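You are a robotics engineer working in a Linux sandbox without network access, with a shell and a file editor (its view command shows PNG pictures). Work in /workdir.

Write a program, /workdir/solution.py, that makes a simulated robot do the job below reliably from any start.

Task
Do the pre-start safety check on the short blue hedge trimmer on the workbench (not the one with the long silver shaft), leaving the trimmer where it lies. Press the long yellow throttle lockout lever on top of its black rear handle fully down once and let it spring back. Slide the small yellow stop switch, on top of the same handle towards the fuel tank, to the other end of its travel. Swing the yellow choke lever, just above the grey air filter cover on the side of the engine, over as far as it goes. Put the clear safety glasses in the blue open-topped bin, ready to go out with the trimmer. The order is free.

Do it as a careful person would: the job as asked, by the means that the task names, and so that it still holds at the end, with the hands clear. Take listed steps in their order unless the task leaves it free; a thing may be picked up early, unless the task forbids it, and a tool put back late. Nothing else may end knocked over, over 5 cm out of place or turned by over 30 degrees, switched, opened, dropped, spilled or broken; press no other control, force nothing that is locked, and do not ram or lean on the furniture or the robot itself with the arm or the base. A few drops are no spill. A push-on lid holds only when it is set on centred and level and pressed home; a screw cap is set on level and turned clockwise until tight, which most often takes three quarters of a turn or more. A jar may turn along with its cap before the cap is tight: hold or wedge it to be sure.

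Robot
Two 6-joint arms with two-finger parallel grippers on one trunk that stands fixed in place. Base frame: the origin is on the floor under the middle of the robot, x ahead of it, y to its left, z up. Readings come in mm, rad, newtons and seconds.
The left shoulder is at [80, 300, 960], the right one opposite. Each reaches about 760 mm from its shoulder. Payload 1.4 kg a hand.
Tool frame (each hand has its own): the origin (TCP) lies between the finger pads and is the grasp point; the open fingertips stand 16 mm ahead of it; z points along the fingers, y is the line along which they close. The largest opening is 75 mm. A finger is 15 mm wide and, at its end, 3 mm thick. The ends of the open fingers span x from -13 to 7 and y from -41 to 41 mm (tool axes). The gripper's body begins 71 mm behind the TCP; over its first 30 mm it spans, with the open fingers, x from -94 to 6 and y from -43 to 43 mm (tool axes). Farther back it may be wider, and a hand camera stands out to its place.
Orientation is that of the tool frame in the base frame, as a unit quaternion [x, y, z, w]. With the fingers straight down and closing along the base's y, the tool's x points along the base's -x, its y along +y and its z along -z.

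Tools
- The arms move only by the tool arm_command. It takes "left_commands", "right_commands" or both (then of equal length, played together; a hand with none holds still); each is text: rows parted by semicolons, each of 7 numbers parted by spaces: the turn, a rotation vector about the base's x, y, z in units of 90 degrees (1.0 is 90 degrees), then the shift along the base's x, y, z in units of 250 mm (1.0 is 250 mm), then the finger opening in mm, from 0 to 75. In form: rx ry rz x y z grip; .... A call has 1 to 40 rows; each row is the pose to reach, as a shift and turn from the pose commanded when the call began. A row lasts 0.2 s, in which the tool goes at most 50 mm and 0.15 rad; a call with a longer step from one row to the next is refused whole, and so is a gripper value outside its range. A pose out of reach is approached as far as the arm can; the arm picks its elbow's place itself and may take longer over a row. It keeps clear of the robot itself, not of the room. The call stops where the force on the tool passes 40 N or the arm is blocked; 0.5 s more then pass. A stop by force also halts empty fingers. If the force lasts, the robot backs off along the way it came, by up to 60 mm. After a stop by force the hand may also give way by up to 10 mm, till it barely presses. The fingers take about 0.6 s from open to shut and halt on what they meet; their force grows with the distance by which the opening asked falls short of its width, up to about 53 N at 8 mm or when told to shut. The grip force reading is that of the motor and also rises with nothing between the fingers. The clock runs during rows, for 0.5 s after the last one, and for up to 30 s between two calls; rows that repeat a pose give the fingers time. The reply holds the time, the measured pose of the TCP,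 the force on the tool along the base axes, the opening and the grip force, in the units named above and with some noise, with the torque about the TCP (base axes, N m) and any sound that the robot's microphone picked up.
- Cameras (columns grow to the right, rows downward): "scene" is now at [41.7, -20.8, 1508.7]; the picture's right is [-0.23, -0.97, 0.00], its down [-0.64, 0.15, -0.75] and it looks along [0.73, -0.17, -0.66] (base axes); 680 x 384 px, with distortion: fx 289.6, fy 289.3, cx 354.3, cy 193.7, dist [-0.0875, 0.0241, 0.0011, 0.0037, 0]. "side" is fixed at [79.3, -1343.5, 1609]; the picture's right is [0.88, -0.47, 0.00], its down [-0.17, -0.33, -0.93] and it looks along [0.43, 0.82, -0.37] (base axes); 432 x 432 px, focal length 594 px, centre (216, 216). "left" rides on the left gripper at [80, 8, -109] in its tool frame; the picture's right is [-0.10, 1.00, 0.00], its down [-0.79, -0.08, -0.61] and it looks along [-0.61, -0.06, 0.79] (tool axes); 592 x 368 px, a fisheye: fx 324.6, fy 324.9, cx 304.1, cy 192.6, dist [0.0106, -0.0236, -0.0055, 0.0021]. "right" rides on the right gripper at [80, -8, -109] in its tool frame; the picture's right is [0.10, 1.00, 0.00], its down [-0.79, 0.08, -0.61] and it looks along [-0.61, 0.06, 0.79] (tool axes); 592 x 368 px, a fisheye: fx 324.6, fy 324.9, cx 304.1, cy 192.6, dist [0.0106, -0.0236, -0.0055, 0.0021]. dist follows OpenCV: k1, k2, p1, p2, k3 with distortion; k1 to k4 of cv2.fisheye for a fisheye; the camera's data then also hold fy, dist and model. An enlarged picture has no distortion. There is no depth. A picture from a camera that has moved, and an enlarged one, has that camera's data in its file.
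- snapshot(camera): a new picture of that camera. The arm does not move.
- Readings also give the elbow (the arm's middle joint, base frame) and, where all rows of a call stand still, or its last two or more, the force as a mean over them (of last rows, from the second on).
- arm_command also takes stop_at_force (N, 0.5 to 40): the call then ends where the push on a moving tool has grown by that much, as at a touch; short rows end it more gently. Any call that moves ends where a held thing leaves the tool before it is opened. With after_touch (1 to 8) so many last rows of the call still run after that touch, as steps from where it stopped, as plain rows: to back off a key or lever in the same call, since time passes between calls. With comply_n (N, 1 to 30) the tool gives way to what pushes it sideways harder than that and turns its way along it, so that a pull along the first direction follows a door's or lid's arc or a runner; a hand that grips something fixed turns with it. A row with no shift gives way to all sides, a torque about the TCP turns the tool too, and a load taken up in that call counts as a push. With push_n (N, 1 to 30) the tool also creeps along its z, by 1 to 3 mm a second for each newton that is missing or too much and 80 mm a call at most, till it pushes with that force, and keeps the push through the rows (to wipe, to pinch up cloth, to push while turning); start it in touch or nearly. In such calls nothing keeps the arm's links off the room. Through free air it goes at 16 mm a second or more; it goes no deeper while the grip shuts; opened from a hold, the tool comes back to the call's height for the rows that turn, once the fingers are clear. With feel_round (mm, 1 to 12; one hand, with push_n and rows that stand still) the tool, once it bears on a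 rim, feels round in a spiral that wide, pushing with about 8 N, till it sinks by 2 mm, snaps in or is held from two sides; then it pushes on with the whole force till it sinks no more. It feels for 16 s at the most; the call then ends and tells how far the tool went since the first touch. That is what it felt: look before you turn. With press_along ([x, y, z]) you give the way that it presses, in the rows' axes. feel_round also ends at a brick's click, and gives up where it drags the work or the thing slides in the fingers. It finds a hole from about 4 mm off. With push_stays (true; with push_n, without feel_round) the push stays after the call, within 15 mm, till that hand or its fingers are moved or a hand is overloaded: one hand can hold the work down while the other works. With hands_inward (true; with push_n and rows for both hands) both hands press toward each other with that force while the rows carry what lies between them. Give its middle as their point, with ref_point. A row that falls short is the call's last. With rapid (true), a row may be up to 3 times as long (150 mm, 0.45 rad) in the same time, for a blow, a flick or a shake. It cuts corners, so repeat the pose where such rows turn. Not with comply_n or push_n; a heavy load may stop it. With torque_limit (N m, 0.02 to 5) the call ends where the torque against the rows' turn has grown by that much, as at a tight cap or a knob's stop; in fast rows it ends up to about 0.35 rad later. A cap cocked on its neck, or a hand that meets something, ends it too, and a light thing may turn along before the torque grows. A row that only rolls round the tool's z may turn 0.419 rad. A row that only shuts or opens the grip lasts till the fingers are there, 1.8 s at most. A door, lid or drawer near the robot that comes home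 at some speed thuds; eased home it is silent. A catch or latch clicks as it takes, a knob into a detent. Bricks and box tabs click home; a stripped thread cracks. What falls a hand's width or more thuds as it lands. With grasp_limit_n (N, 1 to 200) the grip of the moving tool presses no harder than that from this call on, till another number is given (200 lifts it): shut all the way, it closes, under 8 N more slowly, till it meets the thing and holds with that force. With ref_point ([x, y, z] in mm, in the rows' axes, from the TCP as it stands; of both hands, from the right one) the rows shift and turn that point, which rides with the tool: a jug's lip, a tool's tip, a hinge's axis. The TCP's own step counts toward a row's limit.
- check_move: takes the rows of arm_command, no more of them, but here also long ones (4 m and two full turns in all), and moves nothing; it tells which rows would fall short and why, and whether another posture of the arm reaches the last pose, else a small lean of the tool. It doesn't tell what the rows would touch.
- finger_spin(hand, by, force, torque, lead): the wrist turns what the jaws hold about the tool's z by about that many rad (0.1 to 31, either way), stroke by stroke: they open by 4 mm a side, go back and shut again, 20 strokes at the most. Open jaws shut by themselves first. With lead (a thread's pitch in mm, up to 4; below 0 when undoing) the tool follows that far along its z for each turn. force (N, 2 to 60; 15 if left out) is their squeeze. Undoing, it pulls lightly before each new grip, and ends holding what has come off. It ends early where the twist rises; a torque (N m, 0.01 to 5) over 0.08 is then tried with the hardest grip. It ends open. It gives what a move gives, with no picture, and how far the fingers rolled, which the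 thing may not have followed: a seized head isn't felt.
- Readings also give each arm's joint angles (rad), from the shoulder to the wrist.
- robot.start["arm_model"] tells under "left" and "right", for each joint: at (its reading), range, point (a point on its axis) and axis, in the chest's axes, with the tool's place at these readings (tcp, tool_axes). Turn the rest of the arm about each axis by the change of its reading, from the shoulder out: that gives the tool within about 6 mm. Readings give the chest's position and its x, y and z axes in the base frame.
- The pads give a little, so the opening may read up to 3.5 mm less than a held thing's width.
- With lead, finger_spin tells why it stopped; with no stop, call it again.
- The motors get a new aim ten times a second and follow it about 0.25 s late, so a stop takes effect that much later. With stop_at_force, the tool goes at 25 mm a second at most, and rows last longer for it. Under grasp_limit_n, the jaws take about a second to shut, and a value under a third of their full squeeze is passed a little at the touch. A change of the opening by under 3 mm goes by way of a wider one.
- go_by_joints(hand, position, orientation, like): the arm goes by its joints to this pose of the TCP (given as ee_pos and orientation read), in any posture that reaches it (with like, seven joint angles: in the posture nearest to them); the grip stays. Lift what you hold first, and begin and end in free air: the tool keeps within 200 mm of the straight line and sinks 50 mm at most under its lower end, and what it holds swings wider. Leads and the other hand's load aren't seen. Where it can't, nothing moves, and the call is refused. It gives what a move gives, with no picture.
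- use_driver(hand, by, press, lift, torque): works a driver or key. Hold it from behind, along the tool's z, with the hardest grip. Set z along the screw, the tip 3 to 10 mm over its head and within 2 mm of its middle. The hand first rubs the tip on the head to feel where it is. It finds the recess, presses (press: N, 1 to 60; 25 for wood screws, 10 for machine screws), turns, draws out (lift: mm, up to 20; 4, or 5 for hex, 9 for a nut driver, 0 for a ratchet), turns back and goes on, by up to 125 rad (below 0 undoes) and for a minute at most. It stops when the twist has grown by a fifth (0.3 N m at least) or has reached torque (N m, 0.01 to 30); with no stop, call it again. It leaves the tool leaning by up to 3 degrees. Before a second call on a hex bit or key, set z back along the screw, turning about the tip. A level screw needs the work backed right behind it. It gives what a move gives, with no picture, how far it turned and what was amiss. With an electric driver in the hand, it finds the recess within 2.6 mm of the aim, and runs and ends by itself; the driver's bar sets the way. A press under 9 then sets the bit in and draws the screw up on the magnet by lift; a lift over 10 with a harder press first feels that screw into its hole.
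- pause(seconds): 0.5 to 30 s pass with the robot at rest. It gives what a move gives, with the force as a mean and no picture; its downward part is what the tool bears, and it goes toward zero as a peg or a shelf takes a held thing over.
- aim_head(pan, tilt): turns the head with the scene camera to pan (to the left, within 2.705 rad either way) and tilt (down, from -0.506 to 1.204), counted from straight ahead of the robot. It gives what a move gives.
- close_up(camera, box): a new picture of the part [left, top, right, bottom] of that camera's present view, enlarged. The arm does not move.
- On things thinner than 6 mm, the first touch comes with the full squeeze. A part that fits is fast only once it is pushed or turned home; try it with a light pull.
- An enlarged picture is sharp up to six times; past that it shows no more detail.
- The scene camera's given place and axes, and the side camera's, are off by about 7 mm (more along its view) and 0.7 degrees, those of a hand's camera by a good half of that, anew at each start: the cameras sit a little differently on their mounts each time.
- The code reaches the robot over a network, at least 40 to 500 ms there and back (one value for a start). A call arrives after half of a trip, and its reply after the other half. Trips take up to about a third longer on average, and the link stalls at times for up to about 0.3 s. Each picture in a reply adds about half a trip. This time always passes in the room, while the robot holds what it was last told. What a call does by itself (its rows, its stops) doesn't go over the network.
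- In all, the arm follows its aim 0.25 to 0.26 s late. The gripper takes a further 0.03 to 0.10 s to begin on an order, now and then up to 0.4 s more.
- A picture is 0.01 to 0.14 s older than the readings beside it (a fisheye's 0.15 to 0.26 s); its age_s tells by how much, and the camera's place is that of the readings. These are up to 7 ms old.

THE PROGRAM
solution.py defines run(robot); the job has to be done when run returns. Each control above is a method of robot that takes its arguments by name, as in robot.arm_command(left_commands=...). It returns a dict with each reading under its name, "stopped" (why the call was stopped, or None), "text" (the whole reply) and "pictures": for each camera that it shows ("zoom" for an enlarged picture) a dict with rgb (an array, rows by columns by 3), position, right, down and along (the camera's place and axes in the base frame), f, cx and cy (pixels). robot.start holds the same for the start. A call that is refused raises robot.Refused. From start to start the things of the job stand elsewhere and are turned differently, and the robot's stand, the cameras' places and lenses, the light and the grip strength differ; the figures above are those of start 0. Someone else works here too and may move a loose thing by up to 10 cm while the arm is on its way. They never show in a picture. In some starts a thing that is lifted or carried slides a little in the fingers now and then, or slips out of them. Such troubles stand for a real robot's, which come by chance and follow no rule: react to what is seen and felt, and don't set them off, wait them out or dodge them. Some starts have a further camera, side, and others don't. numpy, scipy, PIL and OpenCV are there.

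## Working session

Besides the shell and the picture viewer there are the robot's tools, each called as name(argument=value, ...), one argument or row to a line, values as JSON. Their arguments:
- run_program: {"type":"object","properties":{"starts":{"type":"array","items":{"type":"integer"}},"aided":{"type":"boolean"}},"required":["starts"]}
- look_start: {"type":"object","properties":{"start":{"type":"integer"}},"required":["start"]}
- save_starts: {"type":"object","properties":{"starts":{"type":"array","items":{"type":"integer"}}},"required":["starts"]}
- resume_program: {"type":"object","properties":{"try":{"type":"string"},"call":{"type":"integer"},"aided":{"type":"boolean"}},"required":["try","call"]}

Start 0 reads:
clock: 0.0
left_ee_pos: [397.2, 297.5, 886.0]
left_orientation: [0.004, 1.0, -0.004, 0.001]
left_wrist_force: [-0.6, 0.8, 0.6]
left_wrist_torque: [-0.04, 0.0, 0.01]
left_finger_gap: 75.0
left_gripper_force: 0.0
left_joint angles: [0.005, 0.464, 0.0, 1.625, 1.049, 1.564, -0.003]
left_elbow: [199.6, 300.5, 1196.1]
right_ee_pos: [305.5, -300.1, 884.1]
right_orientation: [-0.003, 1.0, -0.004, 0.0]
right_wrist_force: [-0.5, 0.2, -0.4]
right_wrist_torque: [0.0, 0.02, -0.01]
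right_finger_gap: 75.0
right_gripper_force: 0.0
right_joint angles: [0.005, 0.14, 0.0, 2.066, 0.935, 1.578, -0.002]
right_elbow: [116.5, -300.8, 1220.6]
chest position: [-0.2, 0.0, 960.1]
chest axes: [[1.0, 0.0, 0.0], [0.0, 1.0, 0.0], [0.0, 0.0, 1.0]]
head pan, tilt: [-0.232, 0.724]
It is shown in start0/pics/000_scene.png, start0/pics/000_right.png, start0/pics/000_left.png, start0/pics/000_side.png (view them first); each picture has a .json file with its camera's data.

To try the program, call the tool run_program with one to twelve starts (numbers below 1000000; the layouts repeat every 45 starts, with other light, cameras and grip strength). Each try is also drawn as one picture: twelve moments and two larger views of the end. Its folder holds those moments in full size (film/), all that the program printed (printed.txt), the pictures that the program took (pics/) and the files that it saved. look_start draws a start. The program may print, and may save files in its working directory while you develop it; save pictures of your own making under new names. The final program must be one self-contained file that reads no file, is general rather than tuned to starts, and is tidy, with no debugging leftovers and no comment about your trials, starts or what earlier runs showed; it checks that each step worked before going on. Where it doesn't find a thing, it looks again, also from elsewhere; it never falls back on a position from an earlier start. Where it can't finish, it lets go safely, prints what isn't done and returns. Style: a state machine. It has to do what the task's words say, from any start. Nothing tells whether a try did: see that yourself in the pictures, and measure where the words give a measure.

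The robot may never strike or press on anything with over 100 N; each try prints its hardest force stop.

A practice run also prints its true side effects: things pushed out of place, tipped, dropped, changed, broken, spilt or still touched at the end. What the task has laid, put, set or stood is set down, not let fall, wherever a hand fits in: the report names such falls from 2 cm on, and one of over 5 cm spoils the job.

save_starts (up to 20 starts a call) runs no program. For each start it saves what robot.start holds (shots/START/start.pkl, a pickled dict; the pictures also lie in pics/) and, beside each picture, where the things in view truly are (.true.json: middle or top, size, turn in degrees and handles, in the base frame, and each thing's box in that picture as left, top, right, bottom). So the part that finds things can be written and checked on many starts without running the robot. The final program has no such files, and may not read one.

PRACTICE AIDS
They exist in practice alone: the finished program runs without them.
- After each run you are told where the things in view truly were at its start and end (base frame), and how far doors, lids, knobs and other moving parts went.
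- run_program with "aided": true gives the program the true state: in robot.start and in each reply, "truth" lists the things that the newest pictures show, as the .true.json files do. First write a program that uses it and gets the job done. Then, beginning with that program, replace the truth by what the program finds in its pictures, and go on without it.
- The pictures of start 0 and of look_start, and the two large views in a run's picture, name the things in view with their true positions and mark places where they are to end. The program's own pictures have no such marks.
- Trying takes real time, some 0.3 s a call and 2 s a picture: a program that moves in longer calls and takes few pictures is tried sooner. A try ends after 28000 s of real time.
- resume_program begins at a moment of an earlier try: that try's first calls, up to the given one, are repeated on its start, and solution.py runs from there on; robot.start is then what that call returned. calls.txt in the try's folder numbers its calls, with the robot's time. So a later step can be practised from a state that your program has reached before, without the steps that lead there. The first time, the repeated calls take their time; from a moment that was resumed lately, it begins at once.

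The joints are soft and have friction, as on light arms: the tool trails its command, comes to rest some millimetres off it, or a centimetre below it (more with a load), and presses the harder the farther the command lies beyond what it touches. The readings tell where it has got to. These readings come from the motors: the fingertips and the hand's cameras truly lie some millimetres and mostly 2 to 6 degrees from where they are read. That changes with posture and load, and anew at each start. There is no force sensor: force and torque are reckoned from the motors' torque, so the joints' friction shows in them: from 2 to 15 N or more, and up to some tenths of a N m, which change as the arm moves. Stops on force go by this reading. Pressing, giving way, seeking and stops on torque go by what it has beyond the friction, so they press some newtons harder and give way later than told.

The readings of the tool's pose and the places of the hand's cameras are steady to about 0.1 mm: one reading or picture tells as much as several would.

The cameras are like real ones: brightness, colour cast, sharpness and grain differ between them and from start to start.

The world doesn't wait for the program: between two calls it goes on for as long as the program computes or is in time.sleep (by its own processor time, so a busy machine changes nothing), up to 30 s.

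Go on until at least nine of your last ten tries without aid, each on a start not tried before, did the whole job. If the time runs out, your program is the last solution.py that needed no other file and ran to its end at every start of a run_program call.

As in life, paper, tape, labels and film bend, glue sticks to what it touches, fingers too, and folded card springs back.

```bash
cd /workdir; ls -laR . | head -50; cat start0/pics/*.json; nproc; free -g; python3 -c "import cv2, scipy, numpy; print(cv2.__version__, scipy.__version__, numpy.__version__)"; pip list 2>/dev/null
```

```text
.:
total 16
drwxr-xr-x  4 agent agent 4096 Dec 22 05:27 .
drwxr-xr-x 22 root  root  4096 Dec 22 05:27 ..
drwxr-xr-x  2 agent agent 4096 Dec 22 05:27 pics
drwxr-xr-x  3 agent agent 4096 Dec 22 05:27 start0

./pics:
total 8
drwxr-xr-x 2 agent agent 4096 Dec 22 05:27 .
drwxr-xr-x 4 agent agent 4096 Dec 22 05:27 ..

./start0:
total 12
drwxr-xr-x 3 agent agent 4096 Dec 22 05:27 .
drwxr-xr-x 4 agent agent 4096 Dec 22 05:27 ..
drwxr-xr-x 2 agent agent 4096 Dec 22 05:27 pics

./start0/pics:
total 1240
drwxr-xr-x 2 agent agent   4096 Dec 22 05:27 .
drwxr-xr-x 3 agent agent   4096 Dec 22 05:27 ..
-rw-r--r-- 1 agent agent    274 Jan  1  1970 000_left.json
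-rw-r--r-- 1 agent agent 282598 Jan  1  1970 000_left.png
-rw-r--r-- 1 agent agent    274 Jan  1  1970 000_right.json
-rw-r--r-- 1 agent agent 271039 Jan  1  1970 000_right.png
-rw-r--r-- 1 agent agent    274 Jan  1  1970 000_scene.json
-rw-r--r-- 1 agent agent 407432 Jan  1  1970 000_scene.png
-rw-r--r-- 1 agent agent    197 Jan  1  1970 000_side.json
-rw-r--r-- 1 agent agent 275697 Jan  1  1970 000_side.png
{"position": [317.0, 307.4, 994.7], "right": [0.1052, 0.9944, -0.0065], "down": [0.7857, -0.0792, 0.6136], "along": [0.6096, -0.0696, -0.7896], "f": 324.6, "cx": 304.1, "cy": 192.6, "fy": 324.9, "dist": [0.0106, -0.0236, -0.0055, 0.0021], "model": "fisheye", "age_s": 0.234}{"position": [225.6, -306.7, 994.1], "right": [-0.1059, 0.9944, -0.0066], "down": [0.7862, 0.0878, 0.6117], "along": [0.6087, 0.0596, -0.7911], "f": 324.6, "cx": 304.1, "cy": 192.6, "fy": 324.9, "dist": [0.0106, -0.0236, -0.0055, 0.0021], "model": "fisheye", "age_s": 0.183}{"position": [41.7, -20.8, 1508.7], "right": [-0.2303, -0.9731, 0.0], "down": [-0.6449, 0.1526, -0.7488], "along": [0.7287, -0.1725, -0.6627], "f": 289.6, "cx": 354.3, "cy": 193.7, "fy": 289.3, "dist": [-0.0875, 0.0241, 0.0011, 0.0037, 0], "model": "radial", "age_s": 0.101}{"position": [79.3, -1343.5, 1609.0], "right": [0.8845, -0.4666, 0.0], "down": [-0.1741, -0.3301, -0.9278], "along": [0.4329, 0.8206, -0.3732], "f": 593.5, "cx": 216.0, "cy": 216.0, "age_s": 0.118}2
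               total        used        free      shared  buff/cache   available
Mem:               3           0           3           0           0           3
Swap:              0           0           0
4.12.0 1.16.1 2.3.5
```

View /workdir/start0/pics/000_scene.png

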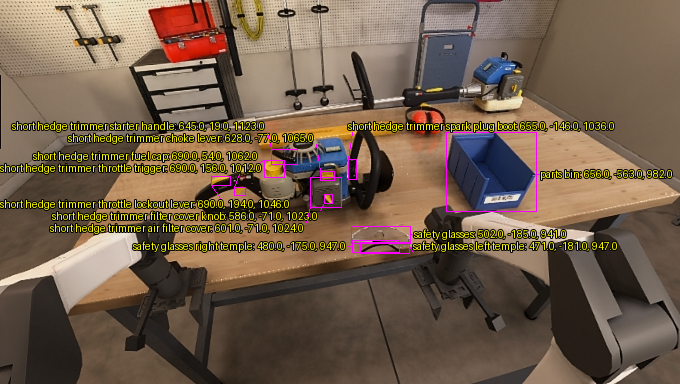

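View /workdir/start0/pics/000_right.png

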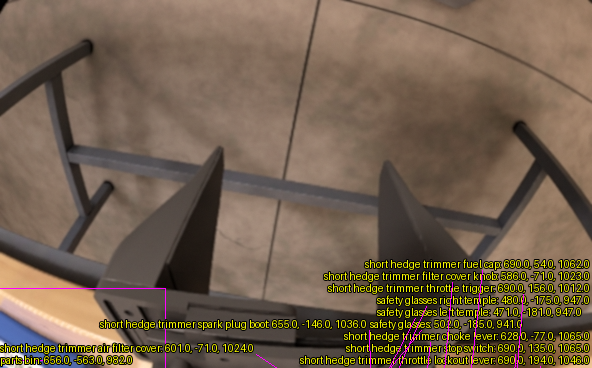

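View /workdir/start0/pics/000_left.png

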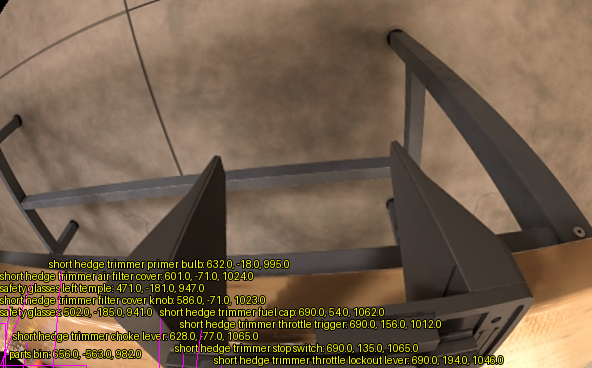

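View /workdir/start0/pics/000_side.png

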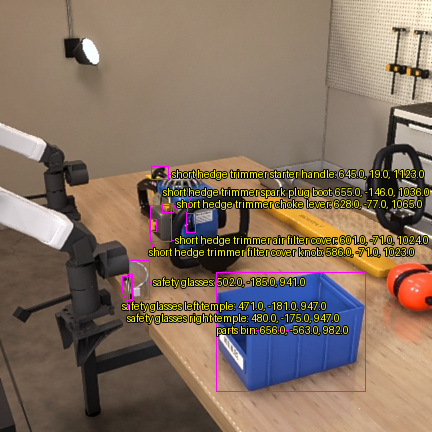

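save_starts(
  starts=[0,1,2,3,4,5,6,7,8,9,10,11,12,13,14,15,16,17,18,19],
)

```text
shots/0: start.pkl, pics/000_scene.true.json, pics/000_right.true.json, pics/000_left.true.json, pics/000_side.true.json
shots/1: start.pkl, pics/000_scene.true.json, pics/000_right.true.json, pics/000_left.true.json, pics/000_side.true.json
shots/2: start.pkl, pics/000_scene.true.json, pics/000_right.true.json, pics/000_left.true.json, pics/000_side.true.json
shots/3: start.pkl, pics/000_scene.true.json, pics/000_right.true.json, pics/000_left.true.json, pics/000_side.true.json
shots/4: start.pkl, pics/000_scene.true.json, pics/000_right.true.json, pics/000_left.true.json, pics/000_side.true.json
shots/5: start.pkl, pics/000_scene.true.json, pics/000_right.true.json, pics/000_left.true.json, pics/000_side.true.json
shots/6: start.pkl, pics/000_scene.true.json, pics/000_right.true.json, pics/000_left.true.json, pics/000_side.true.json
shots/7: start.pkl, pics/000_scene.true.json, pics/000_right.true.json, pics/000_left.true.json, pics/000_side.true.json
shots/8: start.pkl, pics/000_scene.true.json, pics/000_right.true.json, pics/000_left.true.json, pics/000_side.true.json
shots/9: start.pkl, pics/000_scene.true.json, pics/000_right.true.json, pics/000_left.true.json, pics/000_side.true.json
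shots/10: start.pkl, pics/000_scene.true.json, pics/000_right.true.json, pics/000_left.true.json, pics/000_side.true.json
shots/11: start.pkl, pics/000_scene.true.json, pics/000_right.true.json, pics/000_left.true.json, pics/000_side.true.json
shots/12: start.pkl, pics/000_scene.true.json, pics/000_right.true.json, pics/000_left.true.json, pics/000_side.true.json
shots/13: start.pkl, pics/000_scene.true.json, pics/000_right.true.json, pics/000_left.true.json, pics/000_side.true.json
shots/14: start.pkl, pics/000_scene.true.json, pics/000_right.true.json, pics/000_left.true.json, pics/000_side.true.json
shots/15: start.pkl, pics/000_scene.true.json, pics/000_right.true.json, pics/000_left.true.json, pics/000_side.true.json
shots/16: start.pkl, pics/000_scene.true.json, pics/000_right.true.json, pics/000_left.true.json, pics/000_side.true.json
shots/17: start.pkl, pics/000_scene.true.json, pics/000_right.true.json, pics/000_left.true.json, pics/000_side.true.json
shots/18: start.pkl, pics/000_scene.true.json, pics/000_right.true.json, pics/000_left.true.json, pics/000_side.true.json
shots/19: start.pkl, pics/000_scene.true.json, pics/000_right.true.json, pics/000_left.true.json, pics/000_side.true.json
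```

```bash
cd /workdir; ls shots/0 shots/0/pics; cat shots/0/pics/000_scene.true.json; echo; python3 -c "
import pickle
d=pickle.load(open('shots/0/start.pkl','rb'))
for k,v in d.items():
    if k=='pictures':
        for kk,vv in v.items(): print(kk,{a:(b.shape if a=='rgb' else b) for a,b in vv.items()})
    else: print(k,v)
"
```

```text
shots/0:
pics
start.pkl

shots/0/pics:
000_left.json
000_left.png
000_left.true.json
000_right.json
000_right.png
000_right.true.json
000_scene.json
000_scene.png
000_scene.true.json
000_side.json
000_side.png
000_side.true.json
{"time_s": 0.0, "things": [{"name": "short hedge trimmer throttle lockout lever", "centre": [690.0, 194.0, 1046.0], "handles": [[690.0, 206.0, 1054.0]], "moves": "turns", "axis": [-1.0, 0.0, 0.0], "pivot": [690.0, 159.0, 1046.0], "now": -0.0, "shut_open": [0.0, 9.0], "box": [211, 176, 230, 185]}, {"name": "short hedge trimmer stop switch", "centre": [690.0, 135.0, 1065.0], "handles": [[690.0, 130.0, 1064.0]], "moves": "slides", "axis": [0.0, -0.99, 0.15], "now": -0.0, "shut_open": [0.0, 11.0]}, {"name": "short hedge trimmer choke lever", "centre": [628.0, -77.0, 1065.0], "handles": [[622.0, -88.0, 1068.0]], "moves": "turns", "axis": [0.0, 0.0, -1.0], "pivot": [632.0, -63.0, 1059.0], "now": 0.0, "shut_open": [0.0, 45.0], "box": [320, 171, 334, 180]}, {"name": "safety glasses", "centre": [502.0, -185.0, 941.0], "size": [144.0, 41.0, 43.0], "yaw": 76.0, "tilt": 0, "foot_top_z": [920.0, 963.0], "box": [351, 226, 410, 243]}, {"name": "parts bin", "centre": [656.0, -563.0, 982.0], "size": [150.0, 235.0, 125.0], "yaw": -96.0, "tilt": 0, "foot_top_z": [920.0, 1045.0], "handles": [[542.0, -552.0, 985.0]], "box": [446, 132, 536, 211]}, {"name": "safety glasses left temple", "centre": [471.0, -181.0, 947.0], "handles":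 [[471.0, -177.0, 952.0]], "moves": "turns", "axis": [0.0, 0.0, 1.0], "pivot": [458.0, -244.0, 954.0], "now": -0.0, "shut_open": [0.0, 88.0], "box": [360, 242, 409, 253]}, {"name": "safety glasses right temple", "centre": [480.0, -175.0, 947.0], "handles": [[478.0, -179.0, 952.0]], "moves": "turns", "axis": [0.0, 0.0, -1.0], "pivot": [498.0, -113.0, 954.0], "now": 0.0, "shut_open": [0.0, 88.0], "box": [352, 240, 399, 252]}, {"name": "short hedge trimmer throttle trigger", "centre": [690.0, 156.0, 1012.0], "handles": [[690.0, 161.0, 1003.0]], "moves": "turns", "axis": [1.0, 0.0, 0.0], "pivot": [690.0, 136.0, 1024.0], "now": -0.0, "shut_open": [0.0, 22.0], "box": [234, 187, 245, 195]}, {"name": "short hedge trimmer filter cover knob", "centre": [586.0, -71.0, 1023.0], "handles": [[582.0, -71.0, 1023.0]], "moves": "turns", "axis": [-1.0, 0.0, 0.0], "pivot": [592.0, -71.0, 1023.0], "now": 0.0, "shut_open": [0.0, 90.0], "box": [324, 194, 332, 203]}, {"name": "short hedge trimmer air filter cover", "centre": [601.0, -71.0, 1024.0], "handles": [[605.0, -105.0, 1023.0]], "moves": "turns", "axis": [0.0, 0.0, -1.0], "pivot": [620.0, -35.0, 920.0], "now": 0.0, "shut_open": [0.0, 100.0], "box": [310, 177, 341, 207]}, {"name": "short hedge trimmer primer bulb", "centre": [632.0, -18.0, 995.0], "handles": [[623.0, -18.0, 995.0]], "moves": "slides", "axis": [1.0, 0.0, 0.0], "now": -0.0, "shut_open": [0.0, 6.0]}, {"name": "short hedge trimmer spark plug boot", "centre": [655.0, -146.0, 1036.0], "handles": [[655.0, -149.0, 1033.0]], "moves": "turns", "axis": [-1.0, 0.0, 0.0], "pivot": [660.0, -135.0, 1078.0], "now": -0.0, "shut_open": [0.0, 38.0], "box": [348, 159, 356, 179]}, {"name": "short hedge trimmer fuel cap", "centre": [690.0, 54.0, 1062.0], "size": [48.0, 47.0, 21.0], "yaw": -90.0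, "tilt": 0, "foot_top_z": [1051.0, 1072.0], "box": [264, 160, 284, 177]}, {"name": "short hedge trimmer starter handle", "centre": [645.0, 19.0, 1123.0], "handles": [[644.0, 21.0, 1125.0]], "moves": "slides", "axis": [-0.64, 0.64, 0.43], "now": -0.0, "shut_open": [0.0, 450.0], "box": [271, 149, 297, 164]}]}
stopped None
text clock: 0.0
left_ee_pos: [397.2, 297.5, 886.0]
left_orientation: [0.004, 1.0, -0.004, 0.001]
left_wrist_force: [-0.6, 0.8, 0.6]
left_wrist_torque: [-0.04, 0.0, 0.01]
left_finger_gap: 75.0
left_gripper_force: 0.0
left_joint angles: [0.005, 0.464, 0.0, 1.625, 1.049, 1.564, -0.003]
left_elbow: [199.6, 300.5, 1196.1]
right_ee_pos: [305.5, -300.1, 884.1]
right_orientation: [-0.003, 1.0, -0.004, 0.0]
right_wrist_force: [-0.5, 0.2, -0.4]
right_wrist_torque: [0.0, 0.02, -0.01]
right_finger_gap: 75.0
right_gripper_force: 0.0
right_joint angles: [0.005, 0.14, 0.0, 2.066, 0.935, 1.578, -0.002]
right_elbow: [116.5, -300.8, 1220.6]
chest position: [-0.2, 0.0, 960.1]
chest axes: [[1.0, 0.0, 0.0], [0.0, 1.0, 0.0], [0.0, 0.0, 1.0]]
head pan, tilt: [-0.232, 0.724]
clock 0.0
left_ee_pos [397.2, 297.5, 886.0]
left_orientation [0.004, 1.0, -0.004, 0.001]
left_wrist_force [-0.6, 0.8, 0.6]
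left_wrist_torque [-0.04, 0.0, 0.01]
left_finger_gap 75.0
left_gripper_force 0.0
left_joint angles [0.005, 0.464, 0.0, 1.625, 1.049, 1.564, -0.003]
left_elbow [199.6, 300.5, 1196.1]
right_ee_pos [305.5, -300.1, 884.1]
right_orientation [-0.003, 1.0, -0.004, 0.0]
right_wrist_force [-0.5, 0.2, -0.4]
right_wrist_torque [0.0, 0.02, -0.01]
right_finger_gap 75.0
right_gripper_force 0.0
right_joint angles [0.005, 0.14, 0.0, 2.066, 0.935, 1.578, -0.002]
right_elbow [116.5, -300.8, 1220.6]
chest position [-0.2, 0.0, 960.1]
chest axes [[1.0, 0.0, 0.0], [0.0, 1.0, 0.0], [0.0, 0.0, 1.0]]
head pan, tilt [-0.232, 0.724]
scene {'position': array([  41.7,  -20.8, 1508.7]), 'right': array([-0.2303, -0.9731,  0.    ]), 'down': array([-0.6449,  0.1526, -0.7488]), 'along': array([ 0.7287, -0.1725, -0.6627]), 'f': 289.6, 'cx': 354.3, 'cy': 193.7, 'fy': 289.3, 'dist': array([-0.0875,  0.0241,  0.0011,  0.0037,  0.    ]), 'model': 'radial', 'age_s': 0.101, 'rgb': (384, 680, 3)}
right {'position': array([ 225.6, -306.7,  994.1]), 'right': array([-0.1059,  0.9944, -0.0066]), 'down': array([0.7862, 0.0878, 0.6117]), 'along': array([ 0.6087,  0.0596, -0.7911]), 'f': 324.6, 'cx': 304.1, 'cy': 192.6, 'fy': 324.9, 'dist': array([ 0.0106, -0.0236, -0.0055,  0.0021]), 'model': 'fisheye', 'age_s': 0.183, 'rgb': (368, 592, 3)}
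left {'position': array([317. , 307.4, 994.7]), 'right': array([ 0.1052,  0.9944, -0.0065]), 'down': array([ 0.7857, -0.0792,  0.6136]), 'along': array([ 0.6096, -0.0696, -0.7896]), 'f': 324.6, 'cx': 304.1, 'cy': 192.6, 'fy': 324.9, 'dist': array([ 0.0106, -0.0236, -0.0055,  0.0021]), 'model': 'fisheye', 'age_s': 0.234, 'rgb': (368, 592, 3)}
side {'position': array([   79.3, -1343.5,  1609. ]), 'right': array([ 0.8845, -0.4666,  0.    ]), 'down': array([-0.1741, -0.3301, -0.9278]), 'along': array([ 0.4329,  0.8206, -0.3732]), 'f': 593.5, 'cx': 216.0, 'cy': 216.0, 'age_s': 0.118, 'rgb': (432, 432, 3)}
arm_model {'left': {'at': [0.00471, 0.46513, 0.0, 1.6256, 1.04947, 1.56329, -0.00419], 'range': [[-2.58309, 3.01942], [-1.53589, 2.05949], [0.0, 0.0], [0.03491, 3.05433], [-1.53589, 1.53589], [0.03491, 3.10669], [-2.05949, 2.05949]], 'point': [[60.0, 300.0, -40.9], [80.0, 299.9, 0.0], [80.0, 299.9, 0.0], [198.4, 299.3, 236.0], [440.8, 298.2, 166.3], [480.5, 298.0, 92.4], [441.0, 297.9, 57.0]], 'axis': [[0.0, 0.0, -1.0], [0.0047, 1.0, 0.0], [0.0, 0.0, 0.0], [0.0047, 1.0, 0.0], [0.0047, 1.0, 0.0], [1.0, -0.0047, 0.0015], [-0.0015, 0.0075, 1.0]], 'slides': [False, False, False, False, False, False, False], 'tcp': [397.2, 297.4, -74.0], 'tool_axes': [[-1.0, 0.009, -0.0016], [0.009, 0.9999, -0.0075], [0.0015, -0.0075, -1.0]]}, 'right': {'at': [0.00524, 0.13928, 0.0, 2.06647, 0.9355, 1.57813, -0.00209], 'range': [[-2.58309, 3.01942], [-1.53589, 2.05949], [0.0, 0.0], [0.03491, 3.05433], [-1.53589, 1.53589], [0.03491, 3.10669], [-2.05949, 2.05949]], 'point': [[60.0, -300.0, -40.9], [80.0, -299.9, 0.0], [80.0, -299.9, 0.0], [116.6, -299.7, 261.4], [349.5, -298.5, 164.5], [389.0, -298.3, 90.5], [349.5, -298.7, 55.2]], 'axis': [[0.0, 0.0, 1.0], [-0.0052, 1.0, 0.0], [0.0, 0.0, 0.0], [-0.0052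, 1.0, 0.0], [-0.0052, 1.0, 0.0], [-1.0, -0.0052, -0.0005], [0.0005, -0.0074, -1.0]], 'slides': [False, False, False, False, False, False, False], 'tcp': [305.6, -300.0, -75.9], 'tool_axes': [[-1.0, -0.0073, -0.0004], [-0.0073, 0.9999, -0.0074], [0.0005, -0.0074, -1.0]]}}
```

save_starts(
  starts=[20,21,22,23,24,25,26,27,28,29,30,31,32,33,34,35,36,37,38,39],
)

```text
shots/20: start.pkl, pics/000_scene.true.json, pics/000_right.true.json, pics/000_left.true.json, pics/000_side.true.json
shots/21: start.pkl, pics/000_scene.true.json, pics/000_right.true.json, pics/000_left.true.json, pics/000_side.true.json
shots/22: start.pkl, pics/000_scene.true.json, pics/000_right.true.json, pics/000_left.true.json, pics/000_side.true.json
shots/23: start.pkl, pics/000_scene.true.json, pics/000_right.true.json, pics/000_left.true.json, pics/000_side.true.json
shots/24: start.pkl, pics/000_scene.true.json, pics/000_right.true.json, pics/000_left.true.json, pics/000_side.true.json
shots/25: start.pkl, pics/000_scene.true.json, pics/000_right.true.json, pics/000_left.true.json, pics/000_side.true.json
shots/26: start.pkl, pics/000_scene.true.json, pics/000_right.true.json, pics/000_left.true.json, pics/000_side.true.json
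shots/27: start.pkl, pics/000_scene.true.json, pics/000_right.true.json, pics/000_left.true.json, pics/000_side.true.json
shots/28: start.pkl, pics/000_scene.true.json, pics/000_right.true.json, pics/000_left.true.json, pics/000_side.true.json
shots/29: start.pkl, pics/000_scene.true.json, pics/000_right.true.json, pics/000_left.true.json, pics/000_side.true.json
shots/30: start.pkl, pics/000_scene.true.json, pics/000_right.true.json, pics/000_left.true.json, pics/000_side.true.json
shots/31: start.pkl, pics/000_scene.true.json, pics/000_right.true.json, pics/000_left.true.json, pics/000_side.true.json
shots/32: start.pkl, pics/000_scene.true.json, pics/000_right.true.json, pics/000_left.true.json, pics/000_side.true.json
shots/33: start.pkl, pics/000_scene.true.json, pics/000_right.true.json, pics/000_left.true.json, pics/000_side.true.json
shots/34: start.pkl, pics/000_scene.true.json, pics/000_right.true.json, pics/000_left.true.json, pics/000_side.true.json
shots/35: start.pkl, pics/000_scene.true.json, pics/000_right.true.json, pics/000_left.true.json, pics/000_side.true.json
shots/36: start.pkl, pics/000_scene.true.json, pics/000_right.true.json, pics/000_left.true.json, pics/000_side.true.json
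shots/37: start.pkl, pics/000_scene.true.json, pics/000_right.true.json, pics/000_left.true.json, pics/000_side.true.json
shots/38: start.pkl, pics/000_scene.true.json, pics/000_right.true.json, pics/000_left.true.json, pics/000_side.true.json
shots/39: start.pkl, pics/000_scene.true.json, pics/000_right.true.json, pics/000_left.true.json, pics/000_side.true.json
```

save_starts(
  starts=[40,41,42,43,44,45,46,47,48,49],
)

```text
shots/40: start.pkl, pics/000_scene.true.json, pics/000_right.true.json, pics/000_left.true.json, pics/000_side.true.json
shots/41: start.pkl, pics/000_scene.true.json, pics/000_right.true.json, pics/000_left.true.json, pics/000_side.true.json
shots/42: start.pkl, pics/000_scene.true.json, pics/000_right.true.json, pics/000_left.true.json, pics/000_side.true.json
shots/43: start.pkl, pics/000_scene.true.json, pics/000_right.true.json, pics/000_left.true.json, pics/000_side.true.json
shots/44: start.pkl, pics/000_scene.true.json, pics/000_right.true.json, pics/000_left.true.json, pics/000_side.true.json
shots/45: start.pkl, pics/000_scene.true.json, pics/000_right.true.json, pics/000_left.true.json, pics/000_side.true.json
shots/46: start.pkl, pics/000_scene.true.json, pics/000_right.true.json, pics/000_left.true.json, pics/000_side.true.json
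shots/47: start.pkl, pics/000_scene.true.json, pics/000_right.true.json, pics/000_left.true.json, pics/000_side.true.json
shots/48: start.pkl, pics/000_scene.true.json, pics/000_right.true.json, pics/000_left.true.json, pics/000_side.true.json
shots/49: start.pkl, pics/000_scene.true.json, pics/000_right.true.json, pics/000_left.true.json, pics/000_side.true.json
```

```bash
cd /workdir; mkdir -p dev; cat > dev/tab.py <<'E'
import pickle,json,numpy as np,glob
for s in range(50):
    d=pickle.load(open(f'shots/{s}/start.pkl','rb'))
    T={}
    for f in glob.glob(f'shots/{s}/pics/*.true.json'):
        for t in json.load(open(f))['things']: T[t['name'].replace('short hedge trimmer ','')]=t
    g=lambda n,k: T.get(n,{}).get(k)
    fc=T.get('fuel cap',{})
    print(s,'side' in d['pictures'],'cap',fc.get('centre'),fc.get('yaw'),'sw',g('stop switch','now'),g('stop switch','shut_open'),'ch',g('choke lever','now'),g('choke lever','shut_open'),'gl',g('safety glasses','centre'),g('safety glasses','yaw'),g('safety glasses','size'),g('safety glasses left temple','now'),'bin',g('parts bin','centre'),g('parts bin','yaw'),g('parts bin','size'), d['left_ee_pos'],d['right_ee_pos'],d['chest position'],d['head pan, tilt'])
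E
python3 dev/tab.py
python3 -c "
import pickle,numpy as np
from PIL import Image
for k in range(4):
    ims=[pickle.load(open(f'shots/{s}/start.pkl','rb'))['pictures']['scene']['rgb'] for s in range(k*12,k*12+12)]
    print([i.shape for i in ims])
    W=Image.new('RGB',(680*3,384*4))
    for i,m in enumerate(ims): W.paste(Image.fromarray(m),((i%3)*680,(i//3)*384))
    W.save(f'dev/m{k}.png')
"
```

```text
0 True cap [690.0, 54.0, 1062.0] -90.0 sw -0.0 [0.0, 11.0] ch 0.0 [0.0, 45.0] gl [502.0, -185.0, 941.0] 76.0 [144.0, 41.0, 43.0] -0.0 bin [656.0, -563.0, 982.0] -96.0 [150.0, 235.0, 125.0] [397.2, 297.5, 886.0] [305.5, -300.1, 884.1] [-0.2, 0.0, 960.1] [-0.232, 0.724]
1 True cap [690.0, 140.0, 1062.0] -90.0 sw -0.0 [0.0, 11.0] ch 0.0 [0.0, 45.0] gl [547.0, -215.0, 941.0] -177.0 [144.0, 41.0, 43.0] -0.0 bin [610.0, -404.0, 982.0] 38.0 [150.0, 235.0, 125.0] [393.5, 301.0, 889.9] [305.9, -298.7, 883.0] [0.0, -0.2, 960.0] [-0.047, 0.813]
2 True cap [690.0, 170.0, 1062.0] -90.0 sw -0.0 [0.0, 11.0] ch 0.0 [0.0, 45.0] gl [541.0, -123.0, 941.0] 93.0 [144.0, 41.0, 43.0] -0.0 bin [599.0, -405.0, 982.0] -40.0 [150.0, 235.0, 125.0] [396.9, 302.9, 885.9] [398.7, -302.2, 885.0] [0.1, 0.1, 960.1] [0.031, 0.799]
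3 True cap [590.0, 201.0, 1062.0] -90.0 sw -0.0 [0.0, 11.0] ch 0.0 [0.0, 45.0] gl [431.0, -153.0, 941.0] 175.0 [144.0, 41.0, 43.0] -0.0 bin [494.0, -311.0, 982.0] -108.0 [150.0, 235.0, 125.0] [305.3, 301.1, 1033.0] [236.1, -463.3, 1034.6] [0.1, 0.0, 960.2] [-0.058, 0.892]
4 True cap [690.0, 210.0, 1062.0] -90.0 sw -0.0 [0.0, 11.0] ch 0.0 [0.0, 45.0] gl [528.0, -68.0, 941.0] -103.0 [144.0, 41.0, 43.0] -0.0 bin [614.0, -343.0, 982.0] 124.0 [150.0, 235.0, 125.0] [397.0, 302.7, 884.9] [306.7, -299.5, 884.7] [-0.0, 0.0, 959.9] [-0.202, 0.684]
5 True cap [590.0, 32.0, 1062.0] -90.0 sw -0.0 [0.0, 11.0] ch 0.0 [0.0, 45.0] gl [410.0, -226.0, 941.0] -67.0 [144.0, 41.0, 43.0] -0.0 bin [545.0, -572.0, 982.0] -12.0 [150.0, 235.0, 125.0] [302.2, 300.4, 892.6] [292.8, -375.8, 884.2] [0.1, -0.0, 960.1] [-0.356, 0.862]
6 True cap [690.0, 187.0, 1062.0] -90.0 sw -0.0 [0.0, 11.0] ch 0.0 [0.0, 45.0] gl [515.0, -66.0, 941.0] -65.0 [144.0, 41.0, 43.0] -0.0 bin [646.0, -426.0, 982.0] 63.0 [150.0, 235.0, 125.0] [398.0, 301.0, 885.8] [397.4, -299.5, 885.0] [-0.0, -0.0, 959.9] [-0.223, 0.723]
7 True cap None None sw -0.0 [0.0, 11.0] ch 0.0 [0.0, 45.0] gl [588.0, -116.0, 941.0] 86.0 [144.0, 41.0, 43.0] -0.0 bin [626.0, -400.0, 982.0] -49.0 [150.0, 235.0, 125.0] [397.8, 303.2, 886.0] [393.3, -300.0, 884.4] [0.1, -0.1, 959.9] [-0.054, 0.682]
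8 True cap [590.0, 165.0, 1062.0] -90.0 sw -0.0 [0.0, 11.0] ch 0.0 [0.0, 45.0] gl [412.0, -128.0, 941.0] 61.0 [144.0, 41.0, 43.0] -0.0 bin [621.0, -302.0, 982.0] 151.0 [150.0, 235.0, 125.0] [306.4, 298.6, 884.2] [304.9, -300.3, 884.1] [0.1, -0.2, 959.8] [-0.185, 0.71]
9 True cap [690.0, 125.0, 1062.0] -90.0 sw -0.0 [0.0, 11.0] ch 0.0 [0.0, 45.0] gl [498.0, -90.0, 941.0] 74.0 [144.0, 41.0, 43.0] -0.0 bin [673.0, -403.0, 982.0] -71.0 [150.0, 235.0, 125.0] [396.5, 302.8, 885.4] [399.2, -300.1, 885.4] [0.0, -0.1, 960.1] [0.009, 0.7]
10 True cap [690.0, 145.0, 1062.0] -90.0 sw -0.0 [0.0, 11.0] ch 0.0 [0.0, 45.0] gl [567.0, -247.0, 941.0] -171.0 [144.0, 41.0, 43.0] -0.0 bin [699.0, -420.0, 982.0] -110.0 [150.0, 235.0, 125.0] [398.4, 300.5, 886.4] [396.7, -298.0, 885.6] [-0.0, -0.2, 959.9] [-0.22, 0.728]
11 True cap [590.0, 122.0, 1062.0] -90.0 sw -0.0 [0.0, 11.0] ch 0.0 [0.0, 45.0] gl [460.0, -188.0, 941.0] -90.0 [144.0, 41.0, 43.0] -0.0 bin [519.0, -402.0, 982.0] -92.0 [150.0, 235.0, 125.0] [306.5, 300.3, 885.4] [300.0, -245.8, 884.4] [0.1, 0.2, 960.0] [-0.237, 0.738]
12 True cap None None sw -0.0 [0.0, 11.0] ch 0.0 [0.0, 45.0] gl [502.0, -357.0, 941.0] 174.0 [144.0, 41.0, 43.0] -0.0 bin [548.0, -526.0, 982.0] 180.0 [150.0, 235.0, 125.0] [308.5, 300.3, 885.8] [306.7, -300.1, 884.2] [0.1, -0.0, 960.0] [-0.41, 0.574]
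13 True cap [690.0, 153.0, 1062.0] -90.0 sw -0.0 [0.0, 11.0] ch 0.0 [0.0, 45.0] gl [561.0, -157.0, 941.0] -90.0 [144.0, 41.0, 43.0] -0.0 bin [598.0, -358.0, 982.0] 114.0 [150.0, 235.0, 125.0] [398.4, 300.1, 887.2] [305.8, -298.7, 885.2] [-0.1, -0.0, 959.9] [-0.108, 0.869]
14 True cap [590.0, 24.0, 1062.0] -90.0 sw -0.0 [0.0, 11.0] ch 0.0 [0.0, 45.0] gl [389.0, -211.0, 941.0] -91.0 [144.0, 41.0, 43.0] 0.0 bin [489.0, -496.0, 982.0] -113.0 [150.0, 235.0, 125.0] [306.2, 299.6, 1033.0] [237.8, -461.0, 1034.4] [0.1, 0.2, 960.1] [-0.232, 0.906]
15 True cap [580.0, -537.0, 1062.0] -135.0 sw -0.0 [0.0, 11.0] ch 0.0 [0.0, 45.0] gl [300.0, -580.0, 941.0] 23.0 [144.0, 41.0, 43.0] -0.0 bin [167.0, -877.0, 982.0] 112.0 [150.0, 235.0, 125.0] [398.5, 299.8, 886.3] [306.5, -298.7, 884.6] [-0.1, -0.0, 960.2] [-0.77, 0.73]
16 True cap [540.0, 94.0, 1062.0] -90.0 sw -0.0 [0.0, 11.0] ch 0.0 [0.0, 45.0] gl [411.0, -216.0, 941.0] -90.0 [144.0, 41.0, 43.0] -0.0 bin [533.0, -445.0, 982.0] -116.0 [150.0, 235.0, 125.0] [305.8, 299.7, 1033.0] [236.5, -462.4, 1034.4] [-0.0, -0.1, 959.9] [-0.284, 0.801]
17 True cap [590.0, 106.0, 1062.0] -90.0 sw -0.0 [0.0, 11.0] ch 0.0 [0.0, 45.0] gl [431.0, -154.0, 941.0] 89.0 [144.0, 41.0, 43.0] -0.0 bin [542.0, -413.0, 982.0] -99.0 [150.0, 235.0, 125.0] [307.3, 302.2, 885.6] [299.5, -244.1, 884.6] [0.0, -0.1, 960.1] [-0.33, 0.606]
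18 True cap [627.0, 380.0, 1062.0] -90.0 sw -0.0 [0.0, 11.0] ch 0.0 [0.0, 45.0] gl [498.0, 70.0, 941.0] -90.0 [144.0, 41.0, 43.0] -0.0 bin [638.0, -194.0, 982.0] -146.0 [150.0, 235.0, 125.0] [308.8, 302.7, 892.5] [401.0, -299.4, 889.5] [0.3, 0.1, 960.1] [0.192, 0.785]
19 True cap [540.0, 130.0, 1062.0] -90.0 sw -0.0 [0.0, 11.0] ch 0.0 [0.0, 45.0] gl [384.0, -192.0, 941.0] 83.0 [144.0, 41.0, 43.0] -0.0 bin [554.0, -453.0, 982.0] 168.0 [150.0, 235.0, 125.0] [305.9, 299.8, 1033.2] [235.9, -459.2, 1034.0] [0.2, 0.0, 960.0] [-0.051, 0.925]
20 True cap [590.0, 37.0, 1062.0] -90.0 sw -0.0 [0.0, 11.0] ch 0.0 [0.0, 45.0] gl [418.0, -156.0, 941.0] -69.0 [144.0, 41.0, 43.0] -0.0 bin [545.0, -547.0, 982.0] 158.0 [150.0, 235.0, 125.0] [307.1, 302.7, 885.3] [306.5, -299.5, 884.5] [0.2, 0.1, 960.0] [-0.347, 0.766]
21 True cap [590.0, 37.0, 1062.0] -90.0 sw -0.0 [0.0, 11.0] ch 0.0 [0.0, 45.0] gl [428.0, -244.0, 941.0] -92.0 [144.0, 41.0, 43.0] -0.0 bin [480.0, -533.0, 982.0] -166.0 [150.0, 235.0, 125.0] [305.5, 302.4, 885.5] [306.2, -299.9, 884.4] [0.1, -0.1, 959.9] [-0.293, 0.672]
22 True cap [590.0, 63.0, 1062.0] -90.0 sw -0.0 [0.0, 11.0] ch 0.0 [0.0, 45.0] gl [461.0, -247.0, 941.0] -90.0 [144.0, 41.0, 43.0] -0.0 bin [471.0, -534.0, 982.0] -43.0 [150.0, 235.0, 125.0] [306.1, 300.1, 885.2] [304.1, -297.9, 884.6] [0.0, -0.1, 960.0] [-0.215, 0.92]
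23 True cap [740.0, 158.0, 1062.0] -90.0 sw -0.0 [0.0, 11.0] ch 0.0 [0.0, 45.0] gl [552.0, -105.0, 941.0] 73.0 [144.0, 41.0, 43.0] -0.0 bin [773.0, -396.0, 982.0] 109.0 [150.0, 235.0, 125.0] [397.6, 299.2, 885.1] [396.3, -300.2, 884.6] [0.1, -0.0, 960.1] [-0.223, 0.63]
24 True cap [690.0, 123.0, 1062.0] -90.0 sw None None ch 0.0 [0.0, 45.0] gl [494.0, -108.0, 941.0] -97.0 [144.0, 41.0, 43.0] -0.0 bin [714.0, -461.0, 982.0] -15.0 [150.0, 235.0, 125.0] [397.8, 299.4, 886.7] [398.1, -302.6, 885.1] [0.1, 0.0, 960.2] [0.014, 0.733]
25 True cap [549.0, 130.0, 1062.0] -90.0 sw -0.0 [0.0, 11.0] ch 0.0 [0.0, 45.0] gl [420.0, -180.0, 941.0] -90.0 [144.0, 41.0, 43.0] -0.0 bin [617.0, -391.0, 982.0] 39.0 [150.0, 235.0, 125.0] [305.4, 301.0, 884.1] [302.9, -300.3, 884.1] [0.1, 0.1, 959.7] [-0.169, 0.768]
26 True cap [590.0, 84.0, 1062.0] -90.0 sw -0.0 [0.0, 11.0] ch 0.0 [0.0, 45.0] gl [413.0, -95.0, 941.0] 59.0 [144.0, 41.0, 43.0] -0.0 bin [576.0, -458.0, 982.0] -84.0 [150.0, 235.0, 125.0] [309.3, 301.4, 886.5] [305.6, -300.4, 884.4] [0.1, -0.1, 959.9] [-0.155, 0.826]
27 True cap [590.0, 149.0, 1062.0] -90.0 sw -0.0 [0.0, 11.0] ch 0.0 [0.0, 45.0] gl [413.0, -141.0, 941.0] -73.0 [144.0, 41.0, 43.0] -0.0 bin [525.0, -398.0, 982.0] -94.0 [150.0, 235.0, 125.0] [307.2, 301.1, 884.6] [296.6, -244.3, 884.2] [0.2, -0.1, 960.1] [-0.105, 0.698]
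28 True cap [740.0, 197.0, 1062.0] -90.0 sw -0.0 [0.0, 11.0] ch 0.0 [0.0, 45.0] gl [566.0, -120.0, 941.0] -116.0 [144.0, 41.0, 43.0] -0.0 bin [727.0, -383.0, 982.0] 157.0 [150.0, 235.0, 125.0] [396.6, 297.6, 885.8] [399.2, -300.1, 884.9] [-0.0, -0.0, 959.9] [0.12, 0.661]
29 True cap [640.0, 217.0, 1062.0] -90.0 sw -0.0 [0.0, 11.0] ch 0.0 [0.0, 45.0] gl [486.0, -69.0, 941.0] -96.0 [144.0, 41.0, 43.0] -0.0 bin [609.0, -337.0, 982.0] 46.0 [150.0, 235.0, 125.0] [306.2, 299.5, 885.2] [306.3, -301.5, 884.1] [0.3, 0.1, 960.0] [-0.134, 0.691]
30 True cap [690.0, 241.0, 1062.0] -90.0 sw -0.0 [0.0, 11.0] ch 0.0 [0.0, 45.0] gl [513.0, -75.0, 941.0] 61.0 [144.0, 41.0, 43.0] -0.0 bin [703.0, -361.0, 982.0] -156.0 [150.0, 235.0, 125.0] [397.8, 302.8, 885.8] [397.1, -303.1, 885.1] [-0.1, -0.1, 959.7] [-0.136, 0.831]
31 True cap None None sw -0.0 [0.0, 11.0] ch 0.0 [0.0, 45.0] gl [557.0, -389.0, 941.0] -103.0 [144.0, 41.0, 43.0] -0.0 bin [734.0, -474.0, 982.0] -173.0 [150.0, 235.0, 125.0] [397.5, 299.5, 885.3] [397.8, -303.2, 884.3] [-0.0, -0.1, 960.1] [-0.099, 0.675]
32 True cap [690.0, 227.0, 1062.0] -90.0 sw -0.0 [0.0, 11.0] ch 0.0 [0.0, 45.0] gl [512.0, -67.0, 941.0] 121.0 [144.0, 41.0, 43.0] 0.0 bin [668.0, -340.0, 982.0] 61.0 [150.0, 235.0, 125.0] [396.9, 299.6, 884.9] [306.1, -301.1, 884.3] [-0.2, 0.0, 960.0] [0.031, 0.864]
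33 True cap [640.0, 204.0, 1062.0] -90.0 sw -0.0 [0.0, 11.0] ch 0.0 [0.0, 45.0] gl [463.0, -117.0, 941.0] -113.0 [144.0, 41.0, 43.0] -0.0 bin [607.0, -318.0, 982.0] 95.0 [150.0, 235.0, 125.0] [306.6, 300.2, 884.7] [305.3, -302.2, 883.8] [-0.0, -0.0, 960.0] [-0.129, 0.787]
34 True cap None None sw -0.0 [0.0, 11.0] ch 0.0 [0.0, 45.0] gl [457.0, -208.0, 941.0] 86.0 [144.0, 41.0, 43.0] -0.0 bin [559.0, -546.0, 982.0] -138.0 [150.0, 235.0, 125.0] [306.4, 300.5, 885.6] [307.2, -300.2, 884.6] [-0.1, -0.1, 960.1] [-0.347, 0.88]
35 True cap [590.0, 145.0, 1062.0] -90.0 sw -0.0 [0.0, 11.0] ch 0.0 [0.0, 45.0] gl [426.0, -73.0, 941.0] -110.0 [144.0, 41.0, 43.0] -0.0 bin [587.0, -408.0, 982.0] 154.0 [150.0, 235.0, 125.0] [305.8, 298.0, 885.1] [309.2, -300.1, 885.1] [0.1, -0.1, 960.0] [-0.117, 0.723]
36 True cap [740.0, 198.0, 1062.0] -90.0 sw -0.0 [0.0, 11.0] ch 0.0 [0.0, 45.0] gl [549.0, 10.0, 941.0] 103.0 [144.0, 41.0, 43.0] 0.0 bin [751.0, -378.0, 982.0] -146.0 [150.0, 235.0, 125.0] [394.3, 301.6, 889.8] [399.8, -303.0, 884.9] [-0.1, 0.0, 959.9] [0.117, 0.621]
37 True cap [590.0, 217.0, 1062.0] -90.0 sw -0.0 [0.0, 11.0] ch 0.0 [0.0, 45.0] gl [429.0, -16.0, 941.0] -80.0 [144.0, 41.0, 43.0] -0.0 bin [525.0, -313.0, 982.0] 53.0 [150.0, 235.0, 125.0] [304.7, 297.7, 884.8] [289.6, -378.4, 884.7] [0.0, 0.1, 960.0] [-0.115, 0.784]
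38 True cap [525.0, 180.0, 1062.0] -90.0 sw -0.0 [0.0, 11.0] ch 0.0 [0.0, 45.0] gl [435.0, -178.0, 941.0] -5.0 [144.0, 41.0, 43.0] -0.0 bin [535.0, -354.0, 982.0] 88.0 [150.0, 235.0, 125.0] [306.3, 300.3, 1033.4] [236.3, -463.3, 1034.6] [-0.0, 0.0, 959.9] [-0.005, 0.709]
39 True cap [640.0, 217.0, 1062.0] -90.0 sw -0.0 [0.0, 11.0] ch 0.0 [0.0, 45.0] gl [511.0, -93.0, 941.0] -90.0 [144.0, 41.0, 43.0] -0.0 bin [603.0, -340.0, 982.0] 52.0 [150.0, 235.0, 125.0] [304.5, 299.8, 888.9] [308.2, -297.5, 884.6] [0.0, -0.1, 960.0] [0.031, 0.885]
40 True cap [590.0, 218.0, 1062.0] -90.0 sw -0.0 [0.0, 11.0] ch 0.0 [0.0, 45.0] gl [564.0, -145.0, 941.0] -179.0 [144.0, 41.0, 43.0] -0.0 bin [579.0, -320.0, 982.0] -60.0 [150.0, 235.0, 125.0] [304.8, 300.0, 884.8] [299.2, -244.2, 884.4] [-0.2, -0.0, 959.9] [-0.15, 0.649]
41 True cap [540.0, 203.0, 1062.0] -90.0 sw -0.0 [0.0, 11.0] ch 0.0 [0.0, 45.0] gl [349.0, -97.0, 941.0] 92.0 [144.0, 41.0, 43.0] 0.0 bin [569.0, -373.0, 982.0] 50.0 [150.0, 235.0, 125.0] [291.9, 377.4, 1033.7] [235.7, -459.8, 1034.6] [0.1, 0.1, 960.0] [-0.024, 0.96]
42 True cap [590.0, 66.0, 1062.0] -90.0 sw -0.0 [0.0, 11.0] ch 0.0 [0.0, 45.0] gl [427.0, -208.0, 941.0] -96.0 [144.0, 41.0, 43.0] -0.0 bin [487.0, -484.0, 982.0] -115.0 [150.0, 235.0, 125.0] [307.1, 302.0, 884.6] [303.2, -302.1, 884.3] [0.1, -0.1, 960.0] [-0.031, 0.895]
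43 True cap [690.0, 161.0, 1062.0] -90.0 sw -0.0 [0.0, 11.0] ch 0.0 [0.0, 45.0] gl [513.0, -92.0, 941.0] 112.0 [144.0, 41.0, 43.0] 0.0 bin [668.0, -405.0, 982.0] -42.0 [150.0, 235.0, 125.0] [396.4, 302.4, 885.0] [398.6, -299.9, 885.3] [-0.1, -0.1, 959.9] [-0.232, 0.871]
44 True cap [733.0, 180.0, 1062.0] -90.0 sw None None ch 0.0 [0.0, 45.0] gl [711.0, -202.0, 941.0] -169.0 [144.0, 41.0, 43.0] -0.0 bin [716.0, -388.0, 982.0] 6.0 [150.0, 235.0, 125.0] [399.3, 303.1, 884.7] [394.0, -303.0, 884.0] [-0.1, -0.1, 960.0] [-0.168, 0.466]
45 True cap [690.0, 54.0, 1062.0] -90.0 sw -0.0 [0.0, 11.0] ch 0.0 [0.0, 45.0] gl [502.0, -185.0, 941.0] 76.0 [144.0, 41.0, 43.0] -0.0 bin [656.0, -563.0, 982.0] -96.0 [150.0, 235.0, 125.0] [397.1, 299.7, 886.0] [305.4, -297.9, 884.3] [0.1, 0.0, 960.1] [-0.086, 0.77]
46 True cap [690.0, 140.0, 1062.0] -90.0 sw None None ch 0.0 [0.0, 45.0] gl [547.0, -215.0, 941.0] -177.0 [144.0, 41.0, 43.0] -0.0 bin [610.0, -404.0, 982.0] 38.0 [150.0, 235.0, 125.0] [393.5, 301.2, 890.0] [305.8, -298.4, 882.9] [0.1, -0.1, 960.1] [-0.25, 0.799]
47 True cap [690.0, 170.0, 1062.0] -90.0 sw -0.0 [0.0, 11.0] ch 0.0 [0.0, 45.0] gl [541.0, -123.0, 941.0] 93.0 [144.0, 41.0, 43.0] -0.0 bin [599.0, -405.0, 982.0] -40.0 [150.0, 235.0, 125.0] [396.8, 301.1, 886.2] [398.6, -303.0, 885.1] [0.1, 0.2, 960.1] [0.038, 0.56]
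48 True cap [590.0, 201.0, 1062.0] -90.0 sw -0.0 [0.0, 11.0] ch 0.0 [0.0, 45.0] gl [431.0, -153.0, 941.0] 175.0 [144.0, 41.0, 43.0] -0.0 bin [494.0, -311.0, 982.0] -108.0 [150.0, 235.0, 125.0] [305.2, 302.2, 1033.0] [236.3, -463.7, 1034.7] [0.1, 0.0, 959.9] [-0.021, 0.927]
49 True cap [690.0, 210.0, 1062.0] -90.0 sw -0.0 [0.0, 11.0] ch 0.0 [0.0, 45.0] gl [528.0, -68.0, 941.0] -103.0 [144.0, 41.0, 43.0] -0.0 bin [614.0, -343.0, 982.0] 124.0 [150.0, 235.0, 125.0] [397.0, 299.6, 884.7] [306.6, -301.6, 884.0] [0.1, -0.0, 960.0] [-0.147, 0.862]
[(384, 680, 3), (384, 680, 3), (384, 680, 3), (384, 680, 3), (384, 680, 3), (384, 680, 3), (384, 680, 3), (384, 680, 3), (384, 680, 3), (384, 680, 3), (384, 680, 3), (384, 680, 3)]
[(384, 680, 3), (384, 680, 3), (384, 680, 3), (384, 680, 3), (384, 680, 3), (384, 680, 3), (384, 680, 3), (384, 680, 3), (384, 680, 3), (384, 680, 3), (384, 680, 3), (384, 680, 3)]
[(384, 680, 3), (384, 680, 3), (384, 680, 3), (384, 680, 3), (384, 680, 3), (384, 680, 3), (384, 680, 3), (384, 680, 3), (384, 680, 3), (384, 680, 3), (384, 680, 3), (384, 680, 3)]
[(384, 680, 3), (384, 680, 3), (384, 680, 3), (384, 680, 3), (384, 680, 3), (384, 680, 3), (384, 680, 3), (384, 680, 3), (384, 680, 3), (384, 680, 3), (384, 680, 3), (384, 680, 3)]
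```

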